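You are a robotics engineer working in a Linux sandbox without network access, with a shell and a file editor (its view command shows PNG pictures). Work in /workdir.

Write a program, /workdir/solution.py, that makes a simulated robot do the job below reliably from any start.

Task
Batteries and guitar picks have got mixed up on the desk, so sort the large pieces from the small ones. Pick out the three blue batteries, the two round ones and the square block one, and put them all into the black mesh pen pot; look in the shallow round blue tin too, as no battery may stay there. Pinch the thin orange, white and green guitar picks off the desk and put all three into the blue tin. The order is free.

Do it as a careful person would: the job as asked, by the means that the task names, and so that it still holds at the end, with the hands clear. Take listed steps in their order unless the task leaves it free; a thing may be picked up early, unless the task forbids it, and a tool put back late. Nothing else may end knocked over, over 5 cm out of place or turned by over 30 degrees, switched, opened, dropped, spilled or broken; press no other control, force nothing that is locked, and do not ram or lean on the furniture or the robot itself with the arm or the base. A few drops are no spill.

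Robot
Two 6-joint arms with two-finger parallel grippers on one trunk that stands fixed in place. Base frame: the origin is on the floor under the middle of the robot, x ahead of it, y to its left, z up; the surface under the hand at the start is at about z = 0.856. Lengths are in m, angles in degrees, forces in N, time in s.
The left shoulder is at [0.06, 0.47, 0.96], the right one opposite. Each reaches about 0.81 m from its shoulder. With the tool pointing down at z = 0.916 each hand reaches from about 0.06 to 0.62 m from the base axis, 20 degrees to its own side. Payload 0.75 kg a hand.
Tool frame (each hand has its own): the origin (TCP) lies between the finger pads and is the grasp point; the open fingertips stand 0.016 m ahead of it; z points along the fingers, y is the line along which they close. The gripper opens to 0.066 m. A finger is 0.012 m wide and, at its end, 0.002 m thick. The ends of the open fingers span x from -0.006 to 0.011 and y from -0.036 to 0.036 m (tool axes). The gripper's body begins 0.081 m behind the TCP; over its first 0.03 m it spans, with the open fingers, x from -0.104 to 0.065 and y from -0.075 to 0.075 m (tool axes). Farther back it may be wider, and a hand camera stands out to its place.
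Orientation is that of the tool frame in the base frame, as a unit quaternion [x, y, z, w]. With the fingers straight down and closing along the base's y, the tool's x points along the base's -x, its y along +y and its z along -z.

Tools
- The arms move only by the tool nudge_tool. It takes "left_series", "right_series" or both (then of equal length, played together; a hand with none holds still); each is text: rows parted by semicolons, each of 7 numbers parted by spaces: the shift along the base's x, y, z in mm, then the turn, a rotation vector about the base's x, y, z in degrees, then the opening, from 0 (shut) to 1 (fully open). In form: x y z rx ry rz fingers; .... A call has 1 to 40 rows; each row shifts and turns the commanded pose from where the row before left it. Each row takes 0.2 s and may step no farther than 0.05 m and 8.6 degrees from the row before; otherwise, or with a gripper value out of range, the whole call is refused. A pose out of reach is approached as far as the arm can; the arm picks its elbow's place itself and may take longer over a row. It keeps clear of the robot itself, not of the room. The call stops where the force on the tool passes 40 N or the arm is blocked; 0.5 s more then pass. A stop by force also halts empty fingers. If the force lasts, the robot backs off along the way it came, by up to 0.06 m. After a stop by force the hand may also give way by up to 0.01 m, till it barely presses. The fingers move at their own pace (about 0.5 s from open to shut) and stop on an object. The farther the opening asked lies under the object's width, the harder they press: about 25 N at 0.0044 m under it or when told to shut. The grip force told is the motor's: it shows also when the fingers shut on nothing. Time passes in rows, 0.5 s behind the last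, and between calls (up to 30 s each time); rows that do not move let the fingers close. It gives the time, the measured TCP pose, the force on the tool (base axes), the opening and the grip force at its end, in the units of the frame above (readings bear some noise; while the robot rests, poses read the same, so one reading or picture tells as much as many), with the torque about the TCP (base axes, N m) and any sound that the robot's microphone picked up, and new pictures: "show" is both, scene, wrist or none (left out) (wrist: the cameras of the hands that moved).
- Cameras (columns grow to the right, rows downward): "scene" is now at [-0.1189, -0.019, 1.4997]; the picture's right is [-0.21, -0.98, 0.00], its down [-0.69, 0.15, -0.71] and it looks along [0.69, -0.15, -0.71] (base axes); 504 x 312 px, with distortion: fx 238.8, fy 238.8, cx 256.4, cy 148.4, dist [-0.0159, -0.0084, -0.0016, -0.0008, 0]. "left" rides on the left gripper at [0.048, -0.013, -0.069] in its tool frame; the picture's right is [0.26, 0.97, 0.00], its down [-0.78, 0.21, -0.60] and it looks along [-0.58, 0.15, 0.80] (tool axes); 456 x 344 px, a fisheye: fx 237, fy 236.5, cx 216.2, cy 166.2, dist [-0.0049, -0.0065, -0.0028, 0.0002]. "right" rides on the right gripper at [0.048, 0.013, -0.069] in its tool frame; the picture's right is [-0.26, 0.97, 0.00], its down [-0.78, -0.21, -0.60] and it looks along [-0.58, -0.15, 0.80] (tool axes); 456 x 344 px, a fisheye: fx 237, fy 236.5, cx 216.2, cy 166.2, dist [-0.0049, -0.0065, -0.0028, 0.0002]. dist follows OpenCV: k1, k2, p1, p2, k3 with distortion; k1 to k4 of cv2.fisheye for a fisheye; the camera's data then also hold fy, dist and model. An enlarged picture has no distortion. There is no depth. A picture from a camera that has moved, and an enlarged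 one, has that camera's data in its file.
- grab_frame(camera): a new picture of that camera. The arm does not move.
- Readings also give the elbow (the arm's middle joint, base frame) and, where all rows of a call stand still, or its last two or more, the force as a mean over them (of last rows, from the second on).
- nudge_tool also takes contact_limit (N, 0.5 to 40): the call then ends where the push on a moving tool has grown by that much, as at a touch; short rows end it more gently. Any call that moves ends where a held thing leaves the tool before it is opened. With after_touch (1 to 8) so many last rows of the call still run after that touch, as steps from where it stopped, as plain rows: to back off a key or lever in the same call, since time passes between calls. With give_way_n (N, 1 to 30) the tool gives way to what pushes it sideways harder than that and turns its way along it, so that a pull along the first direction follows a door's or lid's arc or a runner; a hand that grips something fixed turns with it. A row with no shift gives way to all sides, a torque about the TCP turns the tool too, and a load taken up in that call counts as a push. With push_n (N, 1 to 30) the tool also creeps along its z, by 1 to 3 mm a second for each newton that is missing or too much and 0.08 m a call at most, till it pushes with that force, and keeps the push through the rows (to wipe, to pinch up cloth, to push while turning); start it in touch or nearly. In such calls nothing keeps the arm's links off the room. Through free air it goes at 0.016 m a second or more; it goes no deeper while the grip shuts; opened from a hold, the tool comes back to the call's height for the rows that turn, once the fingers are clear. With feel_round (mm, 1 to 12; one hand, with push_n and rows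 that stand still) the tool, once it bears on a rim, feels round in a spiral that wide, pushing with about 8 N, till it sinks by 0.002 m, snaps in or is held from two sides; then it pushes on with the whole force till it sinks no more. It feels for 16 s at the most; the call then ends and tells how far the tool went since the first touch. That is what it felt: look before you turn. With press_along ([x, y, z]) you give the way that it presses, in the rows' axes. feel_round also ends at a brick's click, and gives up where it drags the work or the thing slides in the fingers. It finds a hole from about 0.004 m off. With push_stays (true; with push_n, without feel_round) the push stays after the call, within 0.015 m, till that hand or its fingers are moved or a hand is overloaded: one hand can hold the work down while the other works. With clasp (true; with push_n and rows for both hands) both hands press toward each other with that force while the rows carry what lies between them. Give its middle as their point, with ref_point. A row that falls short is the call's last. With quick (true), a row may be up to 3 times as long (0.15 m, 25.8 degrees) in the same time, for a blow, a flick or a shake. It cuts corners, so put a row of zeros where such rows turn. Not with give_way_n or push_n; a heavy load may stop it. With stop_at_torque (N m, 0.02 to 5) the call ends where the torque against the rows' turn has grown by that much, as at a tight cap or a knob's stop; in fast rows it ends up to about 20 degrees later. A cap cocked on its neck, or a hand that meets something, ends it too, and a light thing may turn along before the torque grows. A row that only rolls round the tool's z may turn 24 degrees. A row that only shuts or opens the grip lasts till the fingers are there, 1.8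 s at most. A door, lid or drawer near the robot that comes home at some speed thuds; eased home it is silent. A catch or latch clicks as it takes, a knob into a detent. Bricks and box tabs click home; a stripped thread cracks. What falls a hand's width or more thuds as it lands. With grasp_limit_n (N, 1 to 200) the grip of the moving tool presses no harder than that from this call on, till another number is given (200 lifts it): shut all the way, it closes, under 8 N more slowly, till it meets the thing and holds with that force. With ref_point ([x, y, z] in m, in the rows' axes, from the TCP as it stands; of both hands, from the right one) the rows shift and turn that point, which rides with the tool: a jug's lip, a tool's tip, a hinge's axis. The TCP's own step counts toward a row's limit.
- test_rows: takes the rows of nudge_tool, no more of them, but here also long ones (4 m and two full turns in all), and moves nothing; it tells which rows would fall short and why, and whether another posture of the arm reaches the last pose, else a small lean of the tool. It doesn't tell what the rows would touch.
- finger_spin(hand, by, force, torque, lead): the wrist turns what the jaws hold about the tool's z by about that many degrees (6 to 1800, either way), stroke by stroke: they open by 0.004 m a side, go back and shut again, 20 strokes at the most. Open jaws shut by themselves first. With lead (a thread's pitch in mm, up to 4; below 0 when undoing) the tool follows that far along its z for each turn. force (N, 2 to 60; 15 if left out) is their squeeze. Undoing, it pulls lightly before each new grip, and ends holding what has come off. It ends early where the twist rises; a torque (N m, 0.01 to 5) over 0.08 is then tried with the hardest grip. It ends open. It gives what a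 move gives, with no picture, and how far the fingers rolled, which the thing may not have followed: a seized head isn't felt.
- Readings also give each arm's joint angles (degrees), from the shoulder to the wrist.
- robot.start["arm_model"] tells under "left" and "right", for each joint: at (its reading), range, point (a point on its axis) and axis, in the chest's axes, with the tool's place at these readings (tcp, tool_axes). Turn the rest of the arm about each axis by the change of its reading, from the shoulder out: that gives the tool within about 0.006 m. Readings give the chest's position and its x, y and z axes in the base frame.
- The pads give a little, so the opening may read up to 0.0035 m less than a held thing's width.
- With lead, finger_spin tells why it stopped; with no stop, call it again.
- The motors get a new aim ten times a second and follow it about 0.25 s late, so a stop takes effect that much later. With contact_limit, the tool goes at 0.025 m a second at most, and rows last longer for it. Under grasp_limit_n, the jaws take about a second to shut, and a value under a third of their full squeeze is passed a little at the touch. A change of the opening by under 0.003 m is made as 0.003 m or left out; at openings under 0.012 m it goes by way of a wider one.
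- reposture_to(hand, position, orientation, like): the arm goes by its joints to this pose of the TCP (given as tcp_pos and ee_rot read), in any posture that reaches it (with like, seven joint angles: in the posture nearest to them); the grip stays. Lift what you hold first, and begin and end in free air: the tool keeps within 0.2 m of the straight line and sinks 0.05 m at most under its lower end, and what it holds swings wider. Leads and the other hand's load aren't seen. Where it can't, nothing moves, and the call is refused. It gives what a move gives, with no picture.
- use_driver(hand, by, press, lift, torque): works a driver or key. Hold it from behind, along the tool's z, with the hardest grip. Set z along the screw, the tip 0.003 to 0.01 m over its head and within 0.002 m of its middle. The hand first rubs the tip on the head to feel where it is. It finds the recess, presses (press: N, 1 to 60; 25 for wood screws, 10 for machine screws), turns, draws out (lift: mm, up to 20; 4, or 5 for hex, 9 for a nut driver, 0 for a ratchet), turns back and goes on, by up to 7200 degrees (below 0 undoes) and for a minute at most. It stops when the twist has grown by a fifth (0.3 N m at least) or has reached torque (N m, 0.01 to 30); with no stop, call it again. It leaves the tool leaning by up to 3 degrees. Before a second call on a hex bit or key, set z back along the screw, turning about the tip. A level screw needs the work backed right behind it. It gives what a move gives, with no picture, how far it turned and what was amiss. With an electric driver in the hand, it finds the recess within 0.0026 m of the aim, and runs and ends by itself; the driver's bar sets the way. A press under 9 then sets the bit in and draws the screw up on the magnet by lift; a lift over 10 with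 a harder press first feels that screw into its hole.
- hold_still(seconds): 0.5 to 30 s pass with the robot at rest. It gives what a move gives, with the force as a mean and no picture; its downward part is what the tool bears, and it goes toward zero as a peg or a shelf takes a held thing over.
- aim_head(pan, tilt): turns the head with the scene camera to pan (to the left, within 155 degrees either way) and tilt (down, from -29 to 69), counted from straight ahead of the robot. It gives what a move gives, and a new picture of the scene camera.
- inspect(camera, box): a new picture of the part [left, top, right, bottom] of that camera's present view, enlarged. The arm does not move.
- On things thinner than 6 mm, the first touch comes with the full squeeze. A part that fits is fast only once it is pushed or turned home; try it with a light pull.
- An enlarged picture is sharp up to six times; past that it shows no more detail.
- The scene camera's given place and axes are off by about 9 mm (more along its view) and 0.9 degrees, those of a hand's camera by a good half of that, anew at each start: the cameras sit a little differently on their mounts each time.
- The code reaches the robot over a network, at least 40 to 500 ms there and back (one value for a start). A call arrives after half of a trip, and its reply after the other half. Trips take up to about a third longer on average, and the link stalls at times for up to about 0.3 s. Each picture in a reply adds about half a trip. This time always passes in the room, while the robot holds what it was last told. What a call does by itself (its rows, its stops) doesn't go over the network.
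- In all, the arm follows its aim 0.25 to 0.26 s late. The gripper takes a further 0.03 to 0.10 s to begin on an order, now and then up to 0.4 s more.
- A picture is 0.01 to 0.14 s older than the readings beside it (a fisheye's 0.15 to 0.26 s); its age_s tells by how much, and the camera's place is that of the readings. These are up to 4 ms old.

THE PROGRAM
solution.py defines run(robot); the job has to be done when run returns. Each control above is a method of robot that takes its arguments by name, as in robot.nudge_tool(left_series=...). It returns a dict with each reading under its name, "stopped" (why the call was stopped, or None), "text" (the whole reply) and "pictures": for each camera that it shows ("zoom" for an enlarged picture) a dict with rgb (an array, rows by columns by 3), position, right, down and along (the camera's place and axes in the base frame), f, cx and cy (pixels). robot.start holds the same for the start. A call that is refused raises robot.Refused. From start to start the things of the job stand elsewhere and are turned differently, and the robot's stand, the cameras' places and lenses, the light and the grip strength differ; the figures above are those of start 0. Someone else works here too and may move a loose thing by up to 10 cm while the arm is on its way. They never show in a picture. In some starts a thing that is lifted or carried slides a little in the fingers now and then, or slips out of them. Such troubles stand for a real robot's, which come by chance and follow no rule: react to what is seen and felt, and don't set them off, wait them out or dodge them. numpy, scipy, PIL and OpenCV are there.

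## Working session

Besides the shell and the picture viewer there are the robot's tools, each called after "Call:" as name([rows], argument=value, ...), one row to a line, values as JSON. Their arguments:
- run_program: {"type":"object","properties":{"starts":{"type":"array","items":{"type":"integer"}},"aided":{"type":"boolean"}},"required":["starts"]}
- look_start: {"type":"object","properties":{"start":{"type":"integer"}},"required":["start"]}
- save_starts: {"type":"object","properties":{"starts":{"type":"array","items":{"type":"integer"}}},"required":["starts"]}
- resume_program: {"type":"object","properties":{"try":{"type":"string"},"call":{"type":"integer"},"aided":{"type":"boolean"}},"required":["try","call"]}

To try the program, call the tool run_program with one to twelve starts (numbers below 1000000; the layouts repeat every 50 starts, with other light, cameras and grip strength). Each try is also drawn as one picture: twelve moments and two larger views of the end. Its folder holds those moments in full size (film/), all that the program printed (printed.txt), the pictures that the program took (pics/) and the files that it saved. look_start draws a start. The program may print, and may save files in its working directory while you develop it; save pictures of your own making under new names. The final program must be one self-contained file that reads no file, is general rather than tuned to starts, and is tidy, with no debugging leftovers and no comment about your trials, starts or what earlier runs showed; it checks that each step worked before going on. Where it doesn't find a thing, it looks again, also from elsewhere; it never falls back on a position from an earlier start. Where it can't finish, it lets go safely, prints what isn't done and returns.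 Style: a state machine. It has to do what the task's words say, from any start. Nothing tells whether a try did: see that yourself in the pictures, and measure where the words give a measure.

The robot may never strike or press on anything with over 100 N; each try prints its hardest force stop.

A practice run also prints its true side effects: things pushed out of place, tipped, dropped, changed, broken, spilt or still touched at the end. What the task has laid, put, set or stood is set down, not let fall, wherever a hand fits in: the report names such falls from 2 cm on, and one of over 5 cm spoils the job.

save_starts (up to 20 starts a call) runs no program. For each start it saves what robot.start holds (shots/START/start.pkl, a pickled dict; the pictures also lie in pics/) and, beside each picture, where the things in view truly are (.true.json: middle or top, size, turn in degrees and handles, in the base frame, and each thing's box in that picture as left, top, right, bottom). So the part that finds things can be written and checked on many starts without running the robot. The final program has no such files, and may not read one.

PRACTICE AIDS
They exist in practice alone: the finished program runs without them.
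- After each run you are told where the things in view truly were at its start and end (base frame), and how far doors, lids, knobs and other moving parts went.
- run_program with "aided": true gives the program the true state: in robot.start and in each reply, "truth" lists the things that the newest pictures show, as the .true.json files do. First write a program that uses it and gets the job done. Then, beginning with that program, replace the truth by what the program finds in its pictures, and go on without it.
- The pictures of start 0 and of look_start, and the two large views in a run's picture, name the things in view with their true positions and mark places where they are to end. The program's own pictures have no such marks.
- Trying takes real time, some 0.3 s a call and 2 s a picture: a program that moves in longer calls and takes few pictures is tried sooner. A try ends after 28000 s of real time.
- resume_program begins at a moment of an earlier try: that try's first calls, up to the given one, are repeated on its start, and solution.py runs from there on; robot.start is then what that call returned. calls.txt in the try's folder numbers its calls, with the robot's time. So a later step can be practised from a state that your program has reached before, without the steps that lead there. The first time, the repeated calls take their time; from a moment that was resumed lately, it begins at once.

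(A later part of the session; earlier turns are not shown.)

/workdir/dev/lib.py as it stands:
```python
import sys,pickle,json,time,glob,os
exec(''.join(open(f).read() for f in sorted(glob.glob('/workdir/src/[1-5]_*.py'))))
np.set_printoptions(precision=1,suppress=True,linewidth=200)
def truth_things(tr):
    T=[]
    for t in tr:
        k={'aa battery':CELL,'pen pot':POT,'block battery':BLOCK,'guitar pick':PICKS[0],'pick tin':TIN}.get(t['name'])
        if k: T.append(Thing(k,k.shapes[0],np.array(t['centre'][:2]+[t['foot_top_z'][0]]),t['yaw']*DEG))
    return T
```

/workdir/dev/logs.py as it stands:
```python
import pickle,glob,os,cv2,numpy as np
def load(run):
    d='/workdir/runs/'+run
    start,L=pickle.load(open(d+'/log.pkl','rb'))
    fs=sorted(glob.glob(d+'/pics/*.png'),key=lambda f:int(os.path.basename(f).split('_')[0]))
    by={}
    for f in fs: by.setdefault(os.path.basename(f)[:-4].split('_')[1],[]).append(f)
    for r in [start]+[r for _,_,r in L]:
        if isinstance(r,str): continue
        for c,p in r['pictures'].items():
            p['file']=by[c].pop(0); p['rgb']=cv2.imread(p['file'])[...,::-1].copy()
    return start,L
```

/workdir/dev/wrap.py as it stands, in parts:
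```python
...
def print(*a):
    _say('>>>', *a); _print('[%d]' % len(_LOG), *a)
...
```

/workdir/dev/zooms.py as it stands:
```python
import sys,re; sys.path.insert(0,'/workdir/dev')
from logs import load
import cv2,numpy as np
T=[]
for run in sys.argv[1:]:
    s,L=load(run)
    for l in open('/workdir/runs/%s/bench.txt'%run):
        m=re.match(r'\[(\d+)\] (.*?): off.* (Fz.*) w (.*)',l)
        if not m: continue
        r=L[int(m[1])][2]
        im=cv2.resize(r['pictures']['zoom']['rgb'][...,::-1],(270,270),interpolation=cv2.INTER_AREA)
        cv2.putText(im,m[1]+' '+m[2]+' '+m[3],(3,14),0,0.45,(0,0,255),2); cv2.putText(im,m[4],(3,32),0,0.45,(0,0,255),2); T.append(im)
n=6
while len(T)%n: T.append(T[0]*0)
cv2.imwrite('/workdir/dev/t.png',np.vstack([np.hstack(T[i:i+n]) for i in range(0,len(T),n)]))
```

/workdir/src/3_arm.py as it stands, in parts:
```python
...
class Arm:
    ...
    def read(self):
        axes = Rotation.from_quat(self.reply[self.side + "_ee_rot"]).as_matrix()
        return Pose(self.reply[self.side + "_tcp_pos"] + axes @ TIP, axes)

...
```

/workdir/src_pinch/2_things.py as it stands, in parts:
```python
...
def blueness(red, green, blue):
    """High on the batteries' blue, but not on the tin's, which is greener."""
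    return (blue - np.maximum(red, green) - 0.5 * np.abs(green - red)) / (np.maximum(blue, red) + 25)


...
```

```bash
cd /workdir; cat runs/022_start3/bench.txt | cut -c1-160; python dev/zooms.py 022_start3
```

```text
drag p5 l20 [-11.6   0. ] turn 25 err [ 3.3 -1.5] -14 sc 0.99 fix 124 [0.4 0.6 0. ] [ 0.8 -1.4 -0.6]
drag p5 l20 [-21.2  -0.8] turn 0 err [ 4.8 -0.6] -1 sc 0.98 fix 116 [-0.6 -0.5  0.8] [ 1.8  0.1 -1.6]
drag p6 l20 [-4.8 -0.1] turn 0 err [ 4.2 -1.3] 0 sc 0.99 fix 118 [-0.1  0.6 -1.1] [ 1.6 -1.3 -1. ]
drag p7 l20 [-3.7  0.4] turn 0 err [ 3.2 -0.4] 0 sc 0.99 fix 123 [ 0.1 -0.4  0.5] [ 1.9 -1.8 -0.2]
drag p8 l20 [-3.   0.2] turn 0 err [ 1.5 -1.8] -1 sc 0.97 fix 118 [ 0.9  1.2 -0.1] [ 0.5 -1.  -0.5]
inside by 6.0 overhang 6.8 H 9.1
[57] in: off [0.6 1.2 0.2] Fz -8 w 44.0(0N)
[59] shut: off [0.2 1.7 1.2] Fz -0 w 0.1(22N)
[64] swung: off [49.8  2.8 29.4] Fz -2 w 0.1(22N)
drag p4 l10 [-28.9  -0.2] turn -25 err [ 3.8 -0.5] 3 sc 0.99 fix 154 [-0.1 -0.9 -0.4] [ 0.5 -0.5 -1.3]
drag p4 l10 [-21.2  -0.5] turn 0 err [ 3.9 -1.1] 0 sc 0.99 fix 135 [-0.9  0.2  0.2] [ 2.2 -1.  -1.6]
drag p5 l10 [-3.8 -0.6] turn 0 err [ 3.5 -1.5] 0 sc 0.99 fix 133 [-0.8  1.   0.3] [ 1.8 -1.8 -1.5]
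drag p6 l10 [-3.5  0.2] turn 0 err [ 4.2 -1. ] 0 sc 0.99 fix 133 [-0.9  0.1  0.5] [ 1.9  0.5 -2.1]
drag p7 l10 [-4.2  0.2] turn 0 err [ 4.  -1.5] 0 sc 0.99 fix 132 [-0.5  0.4 -1.3] [ 1.5 -0.9 -2.9]
inside by 8.5 overhang 4.6 H 11.0
[101] in: off [ 0.5 -1.2  0.5] Fz -5 w 43.5(0N)
[103] shut: off [ 0.3 -1.6  1.1] Fz -5 w 0.0(19N)
[108] swung: off [50.7  2.1 28.8] Fz -2 w 0.0(19N)
drag p6 l0 [-5.6  1.5] turn 25 err [ 4.3 -1.9] -15 sc 0.99 fix 147 [-1.4  0.4 -1. ] [ 1.7  0.7 -1.8]
drag p6 l0 [-21.8  -0.5] turn 0 err [ 4.2 -1.5] -1 sc 0.97 fix 145 [-0.8  0.2 -0.6] [ 0.9 -0.6 -2.2]
drag p7 l0 [-4.2 -0.1] turn 0 err [ 2.6 -0.5] 0 sc 0.98 fix 152 [-0.5  0.7 -2.1] [ 0.9 -1.1 -1.5]
drag p8 l0 [-2.6 -0.3] turn 0 err [ 3. -2.] 0 sc 0.98 fix 154 [-0.7  0.4 -0.3] [ 0.9 -1.9 -3.4]
drag p9 l0 [-2.7 -0. ] turn 0 err [ 3.  -1.5] 1 sc 0.98 fix 155 [ 0.4 -0.1  0.6] [ 0.1  0.3 -2.5]
inside by 7.5 overhang 5.8 H 9.7
[145] in: off [ 1.3 -1.3  1.6] Fz 5 w 44.0(0N)
[147] shut: off [ 1.1 -2.7  0.4] Fz 3 w 0.1(23N)
[152] swung: off [50.4  1.7 29.9] Fz -1 w 0.1(23N)
drag p3 l20 [-30.3   0.4] turn -25 err [ 2.  -0.5] 4 sc 0.99 fix 141 [-1.2 -0.2 -0.6] [ 0.9 -1.6 -0.9]
drag p3 l20 [-19.5  -0.3] turn 0 err [ 4.3 -0.8] 1 sc 0.98 fix 114 [-1.1 -0.   0.5] [ 1.8  0.4 -1.7]
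drag p4 l20 [-4.   0.4] turn 0 err [ 4.  -0.3] -2 sc 0.98 fix 120 [-1.   0.5 -0.3] [ 1.6  0.5 -1.5]
drag p5 l20 [-3.7  1.2] turn 0 err [ 1.2 -0.9] 1 sc 0.98 fix 119 [ 0.6  0.8 -0.5] [-0.5 -1.6 -1.1]
inside by 5.7 overhang 7.4 H 9.5
[184] in: off [-0.   0.8 -1.4] Fz -8 w 44.0(0N)
[186] shut: off [0.2 0.7 0.7] Fz 0 w 0.1(24N)
[191] swung: off [48.6  2.8 28.6] Fz -2 w 0.1(24N)
drag p5 l20 [-59.8 -12.4] turn 25 err [ 1.4 -1.4] -5 sc 1.00 fix 112 [1.6 0.  0.4] [-0.3  0.9  0.3]
drag p5 l20 [-18.9  -1. ] turn 0 err [ 3. -0.] 2 sc 0.96 fix 112 [-0.6  0.   0.6] [ 1.6 -0.5 -1.7]
drag p6 l20 [-3.   0.2] turn 0 err [1.8 2. ] 6 sc 0.93 fix 120 [ 0.3 -0.7 -0. ] [ 1.1 -0.1 -0.7]
inside by 6.4 overhang 11.1 H 9.7
[220] in: off [0.5 0.4 0.6] Fz 4 w 44.0(0N)
[222] shut: off [ 1.  -0.1  0.4] Fz 4 w 0.1(24N)
[227] swung: off [50.6 -1.5 29.3] Fz -2 w 0.1(24N)
drag p4 l10 [-25.6   0.2] turn -25 err [ 4.8 -1.8] 3 sc 1.00 fix 127 [-1.2  1.3 -0.2] [ 1.1  0.1 -2.5]
drag p4 l10 [-22.2  -1.3] turn 0 err [2.7 0.8] 3 sc 0.95 fix 112 [-0.1  0.  -0.6] [ 1.5 -0.4 -1. ]
drag p5 l10 [-2.8 -0. ] turn 0 err [3.4 3.2] 3 sc 0.95 fix 113 [-1.2 -1.1 -1.7] [ 1.3  1.3 -0.5]
drag p6 l10 [-3.5 -0. ] turn 0 err [0.  1.8] 3 sc 0.94 fix 111 [ 1.6 -1.2  0.2] [ 0.2  0.8 -1.9]
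inside by 4.5 overhang 12.6 H 9.5
[257] in: off [ 0.5  0.1 -0.7] Fz 5 w 44.1(0N)
[259] shut: off [1.1 1.7 0.4] Fz 4 w 0.1(24N)
[264] swung: off [50.5 -2.3 29.6] Fz -1 w 0.1(23N)
drag p6 l0 [-27.7  -7. ] turn 25 err [ 5.4 -0.4] 5 sc 0.94 fix 140 [-1.4  0.3 -1.7] [ 1.6  1.2 -1.1]
drag p6 l0 [-23.9  -0.1] turn 0 err [2.9 0.8] 3 sc 0.97 fix 102 [ 0.8  0.3 -0.4] [ 0.6 -1.2 -2.7]
drag p7 l0 [-2.6 -0.3] turn 0 err [3.8 2. ] -2 sc 0.98 fix 112 [-0.  -0.9 -1.7] [ 0.8  0.3 -3.2]
drag p8 l0 [-3.3  0.7] turn 0 err [3.5 1.3] -5 sc 0.97 fix 107 [-0.1 -1.1 -0.8] [ 0.1 -0.4 -3.4]
drag p9 l0 [-3.5 -0. ] turn 0 err [2.2 2.5] 2 sc 0.97 fix 111 [ 0.  -0.8  0.5] [ 0.5  1.6 -3.7]
inside by 6.8 overhang 10.7 H 9.8
[300] in: off [ 0.8 -0.1 -0.3] Fz 3 w 44.2(0N)
[302] shut: off [1.  0.8 0.6] Fz 4 w 0.1(24N)
[307] swung: off [50.4 -1.3 30. ] Fz -2 w 0.1(24N)
drag p3 l20 [-30.6  -5.3] turn -25 err [0.8 0. ] 9 sc 1.00 fix 112 [ 0.4 -1.  -0.5] [ 0.7  0.7 -0.4]
drag p3 l20 [-18.2  -0.2] turn 0 err [ 3.  -0.9] -1 sc 0.91 fix 112 [-0.9  1.2  0.1] [ 1.5 -0.8 -2. ]
drag p4 l20 [-3.4  0.5] turn 0 err [1.8 1.3] -4 sc 0.96 fix 116 [ 1.5 -0.1 -0.8] [ 0.1  0.8 -1.5]
inside by 6.3 overhang 10.6 H 10.3
[332] in: off [-0.2  0.4 -0.7] Fz 4 w 44.0(0N)
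[334] shut: off [1.2 1.8 0.6] Fz 5 w 0.1(24N)
[339] swung: off [50.4 -1.9 30.6] Fz -3 w 0.1(23N)
```

View /workdir/dev/t.png

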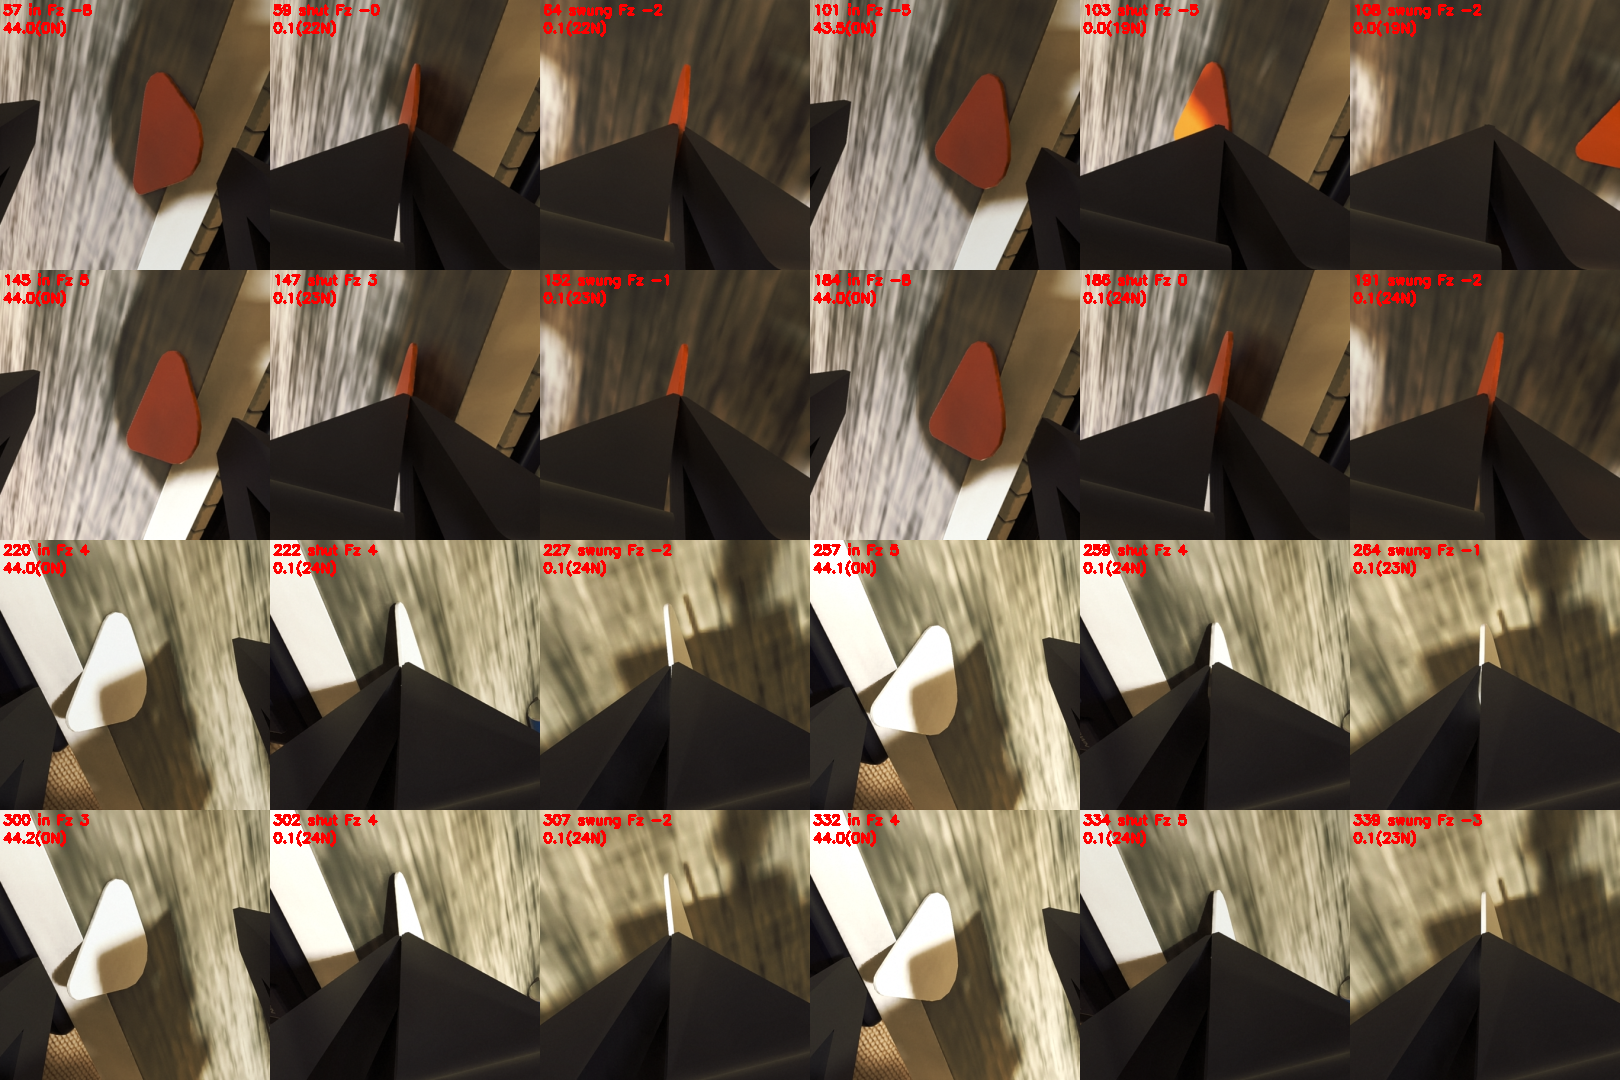

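```bash
cd /workdir; grep -n "block" runs/012_start1/trace.txt | head -12 | cut -c1-200; n=$(grep -n "^\[[0-9]*\]     block" runs/012_start1/trace.txt | head -1 | cut -d: -f1); sed -n "$n,$((n+24))p" runs/012_start1/trace.txt | cut -c1-170; echo; grep -n -B7 -A2 "STOPPED.*force" runs/012_start4/trace.txt | head -24 | cut -c1-200; python - <<'E'
import json,glob
out=[]
for n in range(30):
    d=json.load(open(glob.glob('/workdir/shots/%d/pics/*scene*.true.json'%n)[0]))['things']
    tin=[t for t in d if t['name']=='pick tin']; 
    if not tin: continue
    y0=tin[0]['centre'][1]
    out+=[(round(t['centre'][0]*1000),round((t['centre'][1]-y0)*1000)) for t in d if t['name']=='guitar pick']
print(sorted(out,key=lambda p:p[1]))
E
```

```text
15:[22]     ['tin0(433.2,-67.1,0;0.91)', 'block0(478.5,105.3,97;0.98)', 'white0(405.3,-270.0,168;1.00)', 'green0(514.5,-139.5,331;0.97)', 'orang0(534.5,10.7,180;0.92)', 'round0(433.2,-73.2,90;0.85)', 
20:[23]     ['pen p0(538.8,-65.1,0;0.78)', 'tin0(433.2,-67.1,0;0.91)', 'block0(478.5,105.3,97;0.98)', 'white0(405.3,-270.0,168;1.00)', 'green0(514.5,-139.5,331;0.97)', 'orang0(534.5,10.7,180;0.92)', '
102:[56]     block0(478.5,105.3,97;0.98) left c5.4 lean20 roll0 st512 z28 op31
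107:[58]     seen block0(478.5,104.8,100;0.87) -> block0(478.5,104.8,100;0.87)
111:[59]     block0(478.5,104.8,100;0.87) left c0.0 lean20 roll0 st509 z28 op31
115:[60]     seen block0(478.5,104.8,100;0.87) -> block0(478.5,104.8,102;0.77)
118:[61]     seen block0(478.5,104.8,102;0.77) -> None
123:[69]     ['pen p0(557.8,-68.5,0;0.58)', 'tin0(433.2,-67.1,0;0.91)', 'block0(478.5,105.3,97;0.98)', 'white0(405.3,-270.0,168;1.00)', 'green0(514.5,-139.5,331;0.97)', 'orang0(534.5,10.7,180;0.92)'] 
125:[69]     block0(478.5,105.3,97;0.98) left c5.7 lean20 roll0 st510 z28 op31
129:[70]     seen block0(478.8,105.3,101;0.88) -> block0(478.8,105.3,101;0.88)
131:[71]     block0(478.8,105.3,101;0.88) left c0.0 lean20 roll0 st508 z28 op31
135:[72]     seen block0(478.8,105.3,101;0.88) -> block0(478.5,104.5,102;0.78)
[56]     block0(478.5,105.3,97;0.98) left c5.4 lean20 roll0 st512 z28 op31
[56] == APPROACH t=104
[57]   r travel tip [ 351.7 -470.5  263.6] err [ 1.7 -0.5 19.6] rot [-0.5 -1.9 -0. ] F [13.4  2.9  7.9] w 20.9
[58]     fix 179 shift [  4.1 -16.1  -8.6] turn [ 3.2 -0.1 -3.3]
[58]   l travel tip [473.2 128.4 126.1] err [ -2.2  -1.7 -10.6] rot [ 0.4  1.7 -0.5] F [-9.9  6.5 -0.5] w 31.0
[58]     seen block0(478.5,104.8,100;0.87) -> block0(478.5,104.8,100;0.87)
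[58]     seen pen p0(539.3,-70.2,0;0.50) -> pen p0(545.8,-65.5,0;0.76)
[58]     seen tin0(433.2,-67.1,0;0.91) -> unseen
[59]   l travel tip [477.4 104.7  86. ] err [-1.1 -0.1 -2. ] rot [ 0.2  0.4 -0.3] F [ 5.1 -1.2  6.5] w 31.0
[59]     block0(478.5,104.8,100;0.87) left c0.0 lean20 roll0 st509 z28 op31
[59] == GRASP t=115
[60]     fix 148 shift [  3.2 -17.3  -7.2] turn [ 3.2 -0.2 -3.8]
[60]   l glide tip [475.9 104.   68.9] err [-2.6 -0.7  0.9] rot [-0.   0.1 -0.4] F [ 3.7 -2.1  6.6] w 31.0
[60]     seen block0(478.5,104.8,100;0.87) -> block0(478.5,104.8,102;0.77)
[61]     fix 110 shift [  2.9 -17.6  -6.7] turn [ 3.1 -0.  -3.9]
[61]   l glide tip [478.1 105.3  48.7] err [-0.4  0.6  0.7] rot [ 0.  -0.4 -0.4] F [ 4.8 -2.7  6.2] w 31.0
[61]     seen block0(478.5,104.8,102;0.77) -> None
[62]   l glide tip [478.6 104.4  62.1] err [ 0.1 -0.3 -5.9] rot [0.4 0.4 0.1] F [-0.2  0.3 -7.5] w 31.0
[62] == SURVEY t=120
[63]   swing [[462, 116, 111], [350, 470, 244]]
[63]   l travel tip [352.4 468.5 257.9] err [ 2.4 -1.5 13.9] rot [ 1.3 -0.9 -0.2] F [14.4  0.2  8.8] w 31.0
[69]     ['pen p0(557.8,-68.5,0;0.58)', 'tin0(433.2,-67.1,0;0.91)', 'block0(478.5,105.3,97;0.98)', 'white0(405.3,-270.0,168;1.00)', 'green0(514.5,-139.5,331;0.97)', 'oran
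[69] == CHOOSE t=125
[69]     block0(478.5,105.3,97;0.98) left c5.7 lean20 roll0 st510 z28 op31
[69] == APPROACH t=125

174-[106]     seen white0(350.5,-238.5,258;0.97) -> white0(349.5,-238.8,258;0.94)
175-[107]     fix 122 shift [ 3.  -8.4  0.7] turn [-0.8 -2.   0.6]
176-[107]   r glide tip [ 350.  -238.4    1.7] err [0.5 0.3 4.7] rot [ 0.5 -0.3  0.6] F [ 5.8  6.  20.3] w 36.9
177-[108]     fix 122 shift [ 2.9 -8.3  0.6] turn [-0.7 -2.1  0.6]
178-[108]   r glide tip [ 350.1 -238.4    1.8] err [0.6 0.4 4.8] rot [ 0.3 -0.6  0.6] F [-3.7 -5.3 24. ] w 37.2
179-[109]     fix 126 shift [ 2.7 -8.6  0.6] turn [-0.7 -2.1  0.6]
180-[109]   r glide tip [ 350.7 -238.5    1.7] err [1.2 0.2 4.7] rot [ 0.6 -0.4 -0.2] F [-18.4 -14.9  24.1] w 38.1
181:[110] STOPPED stopped in row 5 (right hand): the force on the tool passed its limit at 40 N (the readings are from after the stop); the commanded pose is now the measured one
182-[110] >>> Trouble: the right arm was stopped: stopped in row 5 (right hand): the force on the tool passed its limit at 40 N (the readings are from after the stop); the commanded pose is now the me
183-[110] == RECOVER t=212
--
204-[123]     seen white0(350.5,-239.0,259;0.98) -> white0(350.3,-239.0,257;0.94)
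205-[124]     fix 129 shift [ 2.8 -8.6  0.9] turn [-0.7 -2.2  0.6]
206-[124]   r glide tip [ 351.4 -239.2    1.7] err [ 1.2 -0.2  4.7] rot [ 0.1 -0.1  0.6] F [ 5.1  4.  22. ] w 37.5
207-[125]     fix 128 shift [ 2.6 -8.5  0.9] turn [-0.8 -2.1  0.6]
208-[125]   r glide tip [ 351.5 -239.3    1.8] err [ 1.2 -0.3  4.8] rot [ 0.2 -0.5  0.3] F [ 1.8 -2.2 28.3] w 37.5
209-[126]     fix 129 shift [ 2.5 -8.5  1. ] turn [-0.8 -2.2  0.5]
210-[126]   r glide tip [ 351.6 -239.4    1.9] err [ 1.3 -0.4  4.9] rot [ 0.3 -0.6 -0.1] F [-1.8 -5.3 36.4] w 37.8
211:[127] STOPPED stopped in row 4 (right hand): the force on the tool passed its limit at 40 N (the readings are from after the stop); the commanded pose is now the measured one
212-[127] >>> Trouble: the right arm was stopped: stopped in row 4 (right hand): the force on the tool passed its limit at 40 N (the readings are from after the stop); the commanded pose is now the me
213-[127] == RECOVER t=241
--
265-[157]     seen white0(350.5,-238.5,256;0.93) -> white0(349.5,-238.5,260;0.82)
266-[158]     fix 94 shift [-0.4 -6.8  0.7] turn [-0.3 -2.2  0.6]
[(412, -255), (567, -247), (477, -246), (543, -246), (421, -241), (424, -236), (423, -235), (570, -230), (384, -227), (488, -222), (491, -222), (451, -217), (323, -212), (525, -212), (401, -204), (582, -187), (347, -182), (618, -173), (538, -170), (576, -160), (506, -157), (529, -154), (406, -147), (333, -144), (332, -142), (378, -142), (381, -141), (506, -137), (582, -136), (435, -134), (347, -132), (354, -125), (601, -125), (357, -121), (374, -119), (622, -118), (477, -118), (377, -118), (338, -117), (379, -116), (462, -116), (496, -116), (484, -106), (476, -106), (381, -105), (369, -99), (335, -98), (493, -92), (518, -92), (518, -92), (475, -85), (390, -83), (451, -76), (532, -75), (515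, -74), (380, -74), (419, -74), (458, -72), (321, -62), (339, -50), (353, -14), (337, 79), (529, 80), (464, 86), (323, 93), (416, 93), (338, 95), (400, 99), (467, 102), (395, 105), (335, 117), (497, 121), (495, 130), (363, 134), (399, 138), (352, 138), (410, 142), (319, 143), (378, 149), (424, 155), (454, 177), (419, 186), (402, 188), (417, 188), (506, 189), (409, 192), (457, 194), (436, 207), (366, 224), (457, 230)]
```

```bash
cd /workdir; python - <<'E'
import sys; sys.path.insert(0,'dev')
from logs import load
exec(open('/workdir/dev/lib.py').read())
s,L=load('012_start1')
T=[]
for i in (57,59,60):
    rgb=L[i][2]['pictures']['left']['rgb']; b=blueness(*cv2.split(rgb.astype(np.float32)))
    T.append(np.vstack([rgb[...,::-1],np.dstack([np.clip(b*400+100,0,255)]*3).astype(np.uint8)]))
cv2.imwrite('dev/t.png',np.hstack(T))
E
```

```text
Traceback (most recent call last):
  File "<stdin>", line 4, in <module>
  File "/workdir/dev/logs.py", line 4, in load
    start,L=pickle.load(open(d+'/log.pkl','rb'))
                        ~~~~^^^^^^^^^^^^^^^^^^^
FileNotFoundError: [Errno 2] No such file or directory: '/workdir/runs/012_start1/log.pkl'
```

View /workdir/dev/t.png

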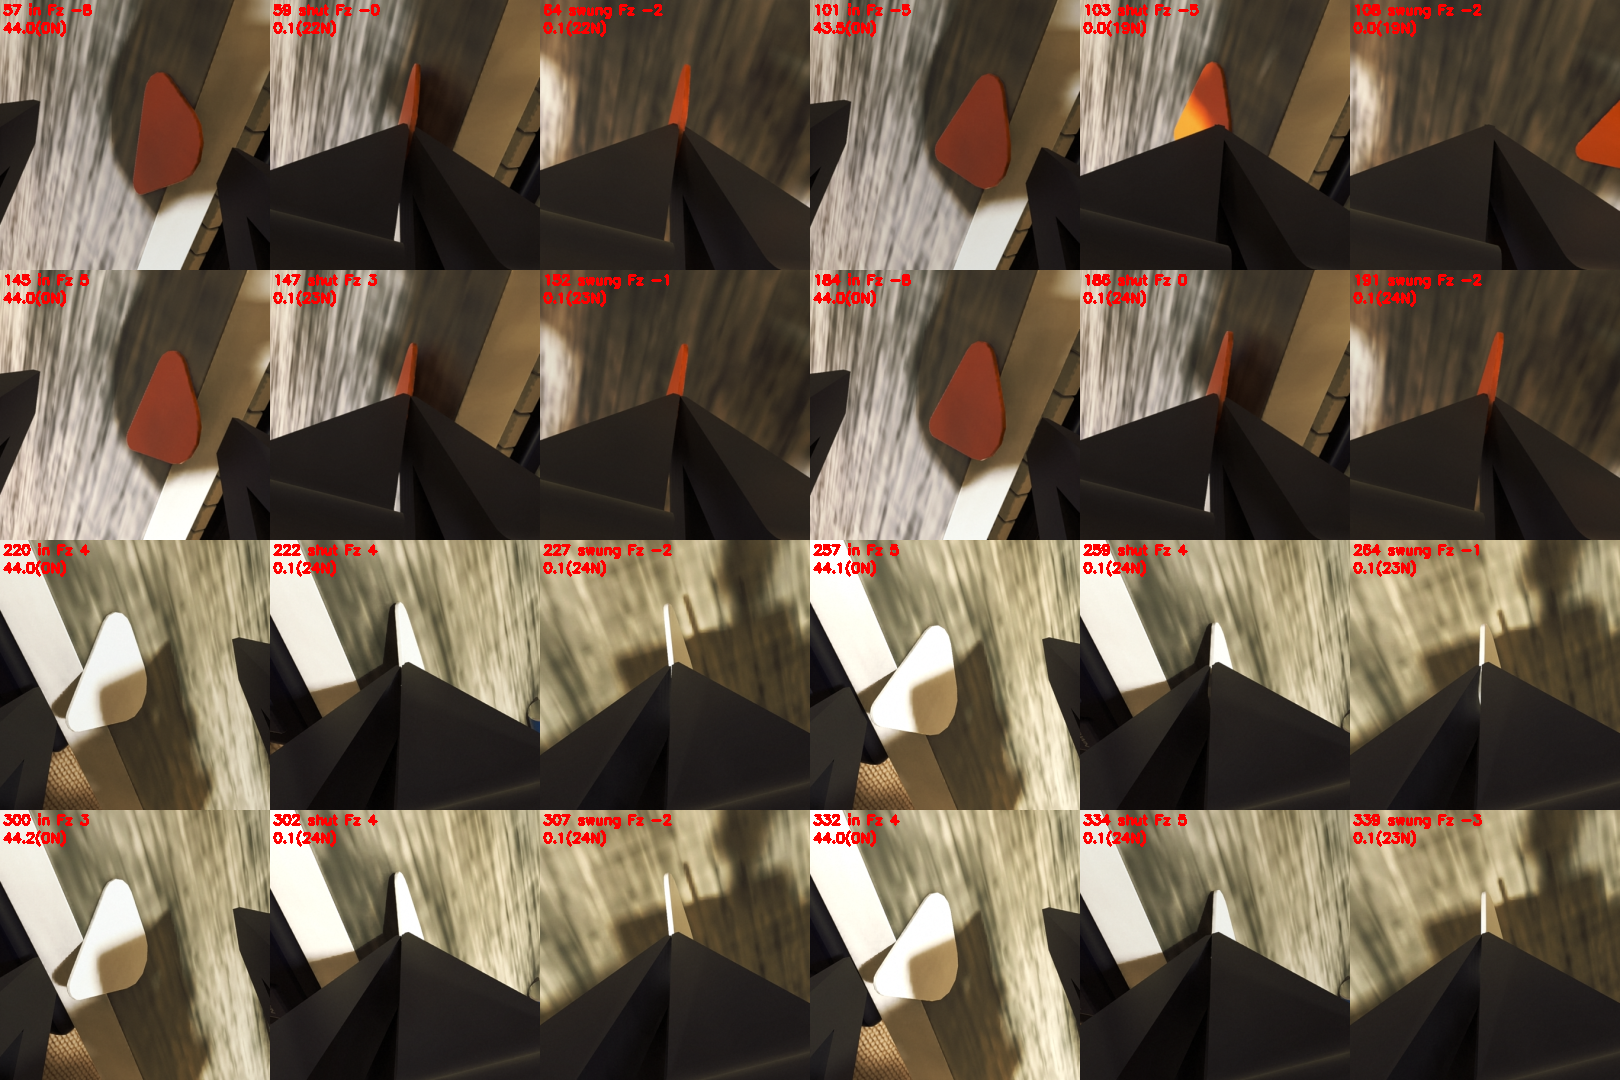

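```bash
cd /workdir; python - <<'E'
exec(open('/workdir/dev/lib.py').read())
fs=sorted(glob.glob('runs/012_start1/pics/*.png'))
names=[os.path.basename(f)[:-4] for f in fs]
out=[]
for f in fs:
    if 'left' in f:
        p=json.load(open(f[:-4]+'.json'))['position']
        if abs(p[1]-0.16)<0.09 and p[2]>0.95 and p[0]>0.42: out.append((f,p))
print([(os.path.basename(f),np.round(p,3).tolist()) for f,p in out[:12]])
E
```

```text
[('074_left.png', [0.445, 0.218, 1.052]), ('077_left.png', [0.444, 0.194, 0.993]), ('078_left.png', [0.442, 0.194, 0.972]), ('088_left.png', [0.446, 0.222, 1.052]), ('091_left.png', [0.443, 0.192, 0.994]), ('092_left.png', [0.443, 0.193, 0.971]), ('102_left.png', [0.441, 0.222, 1.054]), ('105_left.png', [0.442, 0.191, 0.994]), ('106_left.png', [0.443, 0.194, 0.972]), ('116_left.png', [0.444, 0.223, 1.053]), ('118_left.png', [0.441, 0.192, 0.992]), ('120_left.png', [0.443, 0.193, 0.971])]
```

```bash
cd /workdir; python - <<'E'
exec(open('/workdir/dev/lib.py').read())
T=[]
for i in (74,77,78):
    rgb=cv2.imread('runs/012_start1/pics/%03d_left.png'%i)[...,::-1]; b=blueness(*cv2.split(rgb.astype(np.float32)))
    T.append(np.vstack([rgb[...,::-1],np.dstack([np.clip(b*400+100,0,255)]*3).astype(np.uint8)])[:,60:400])
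cv2.imwrite('dev/t.png',np.hstack(T))
E
```

```text
(no output)
```

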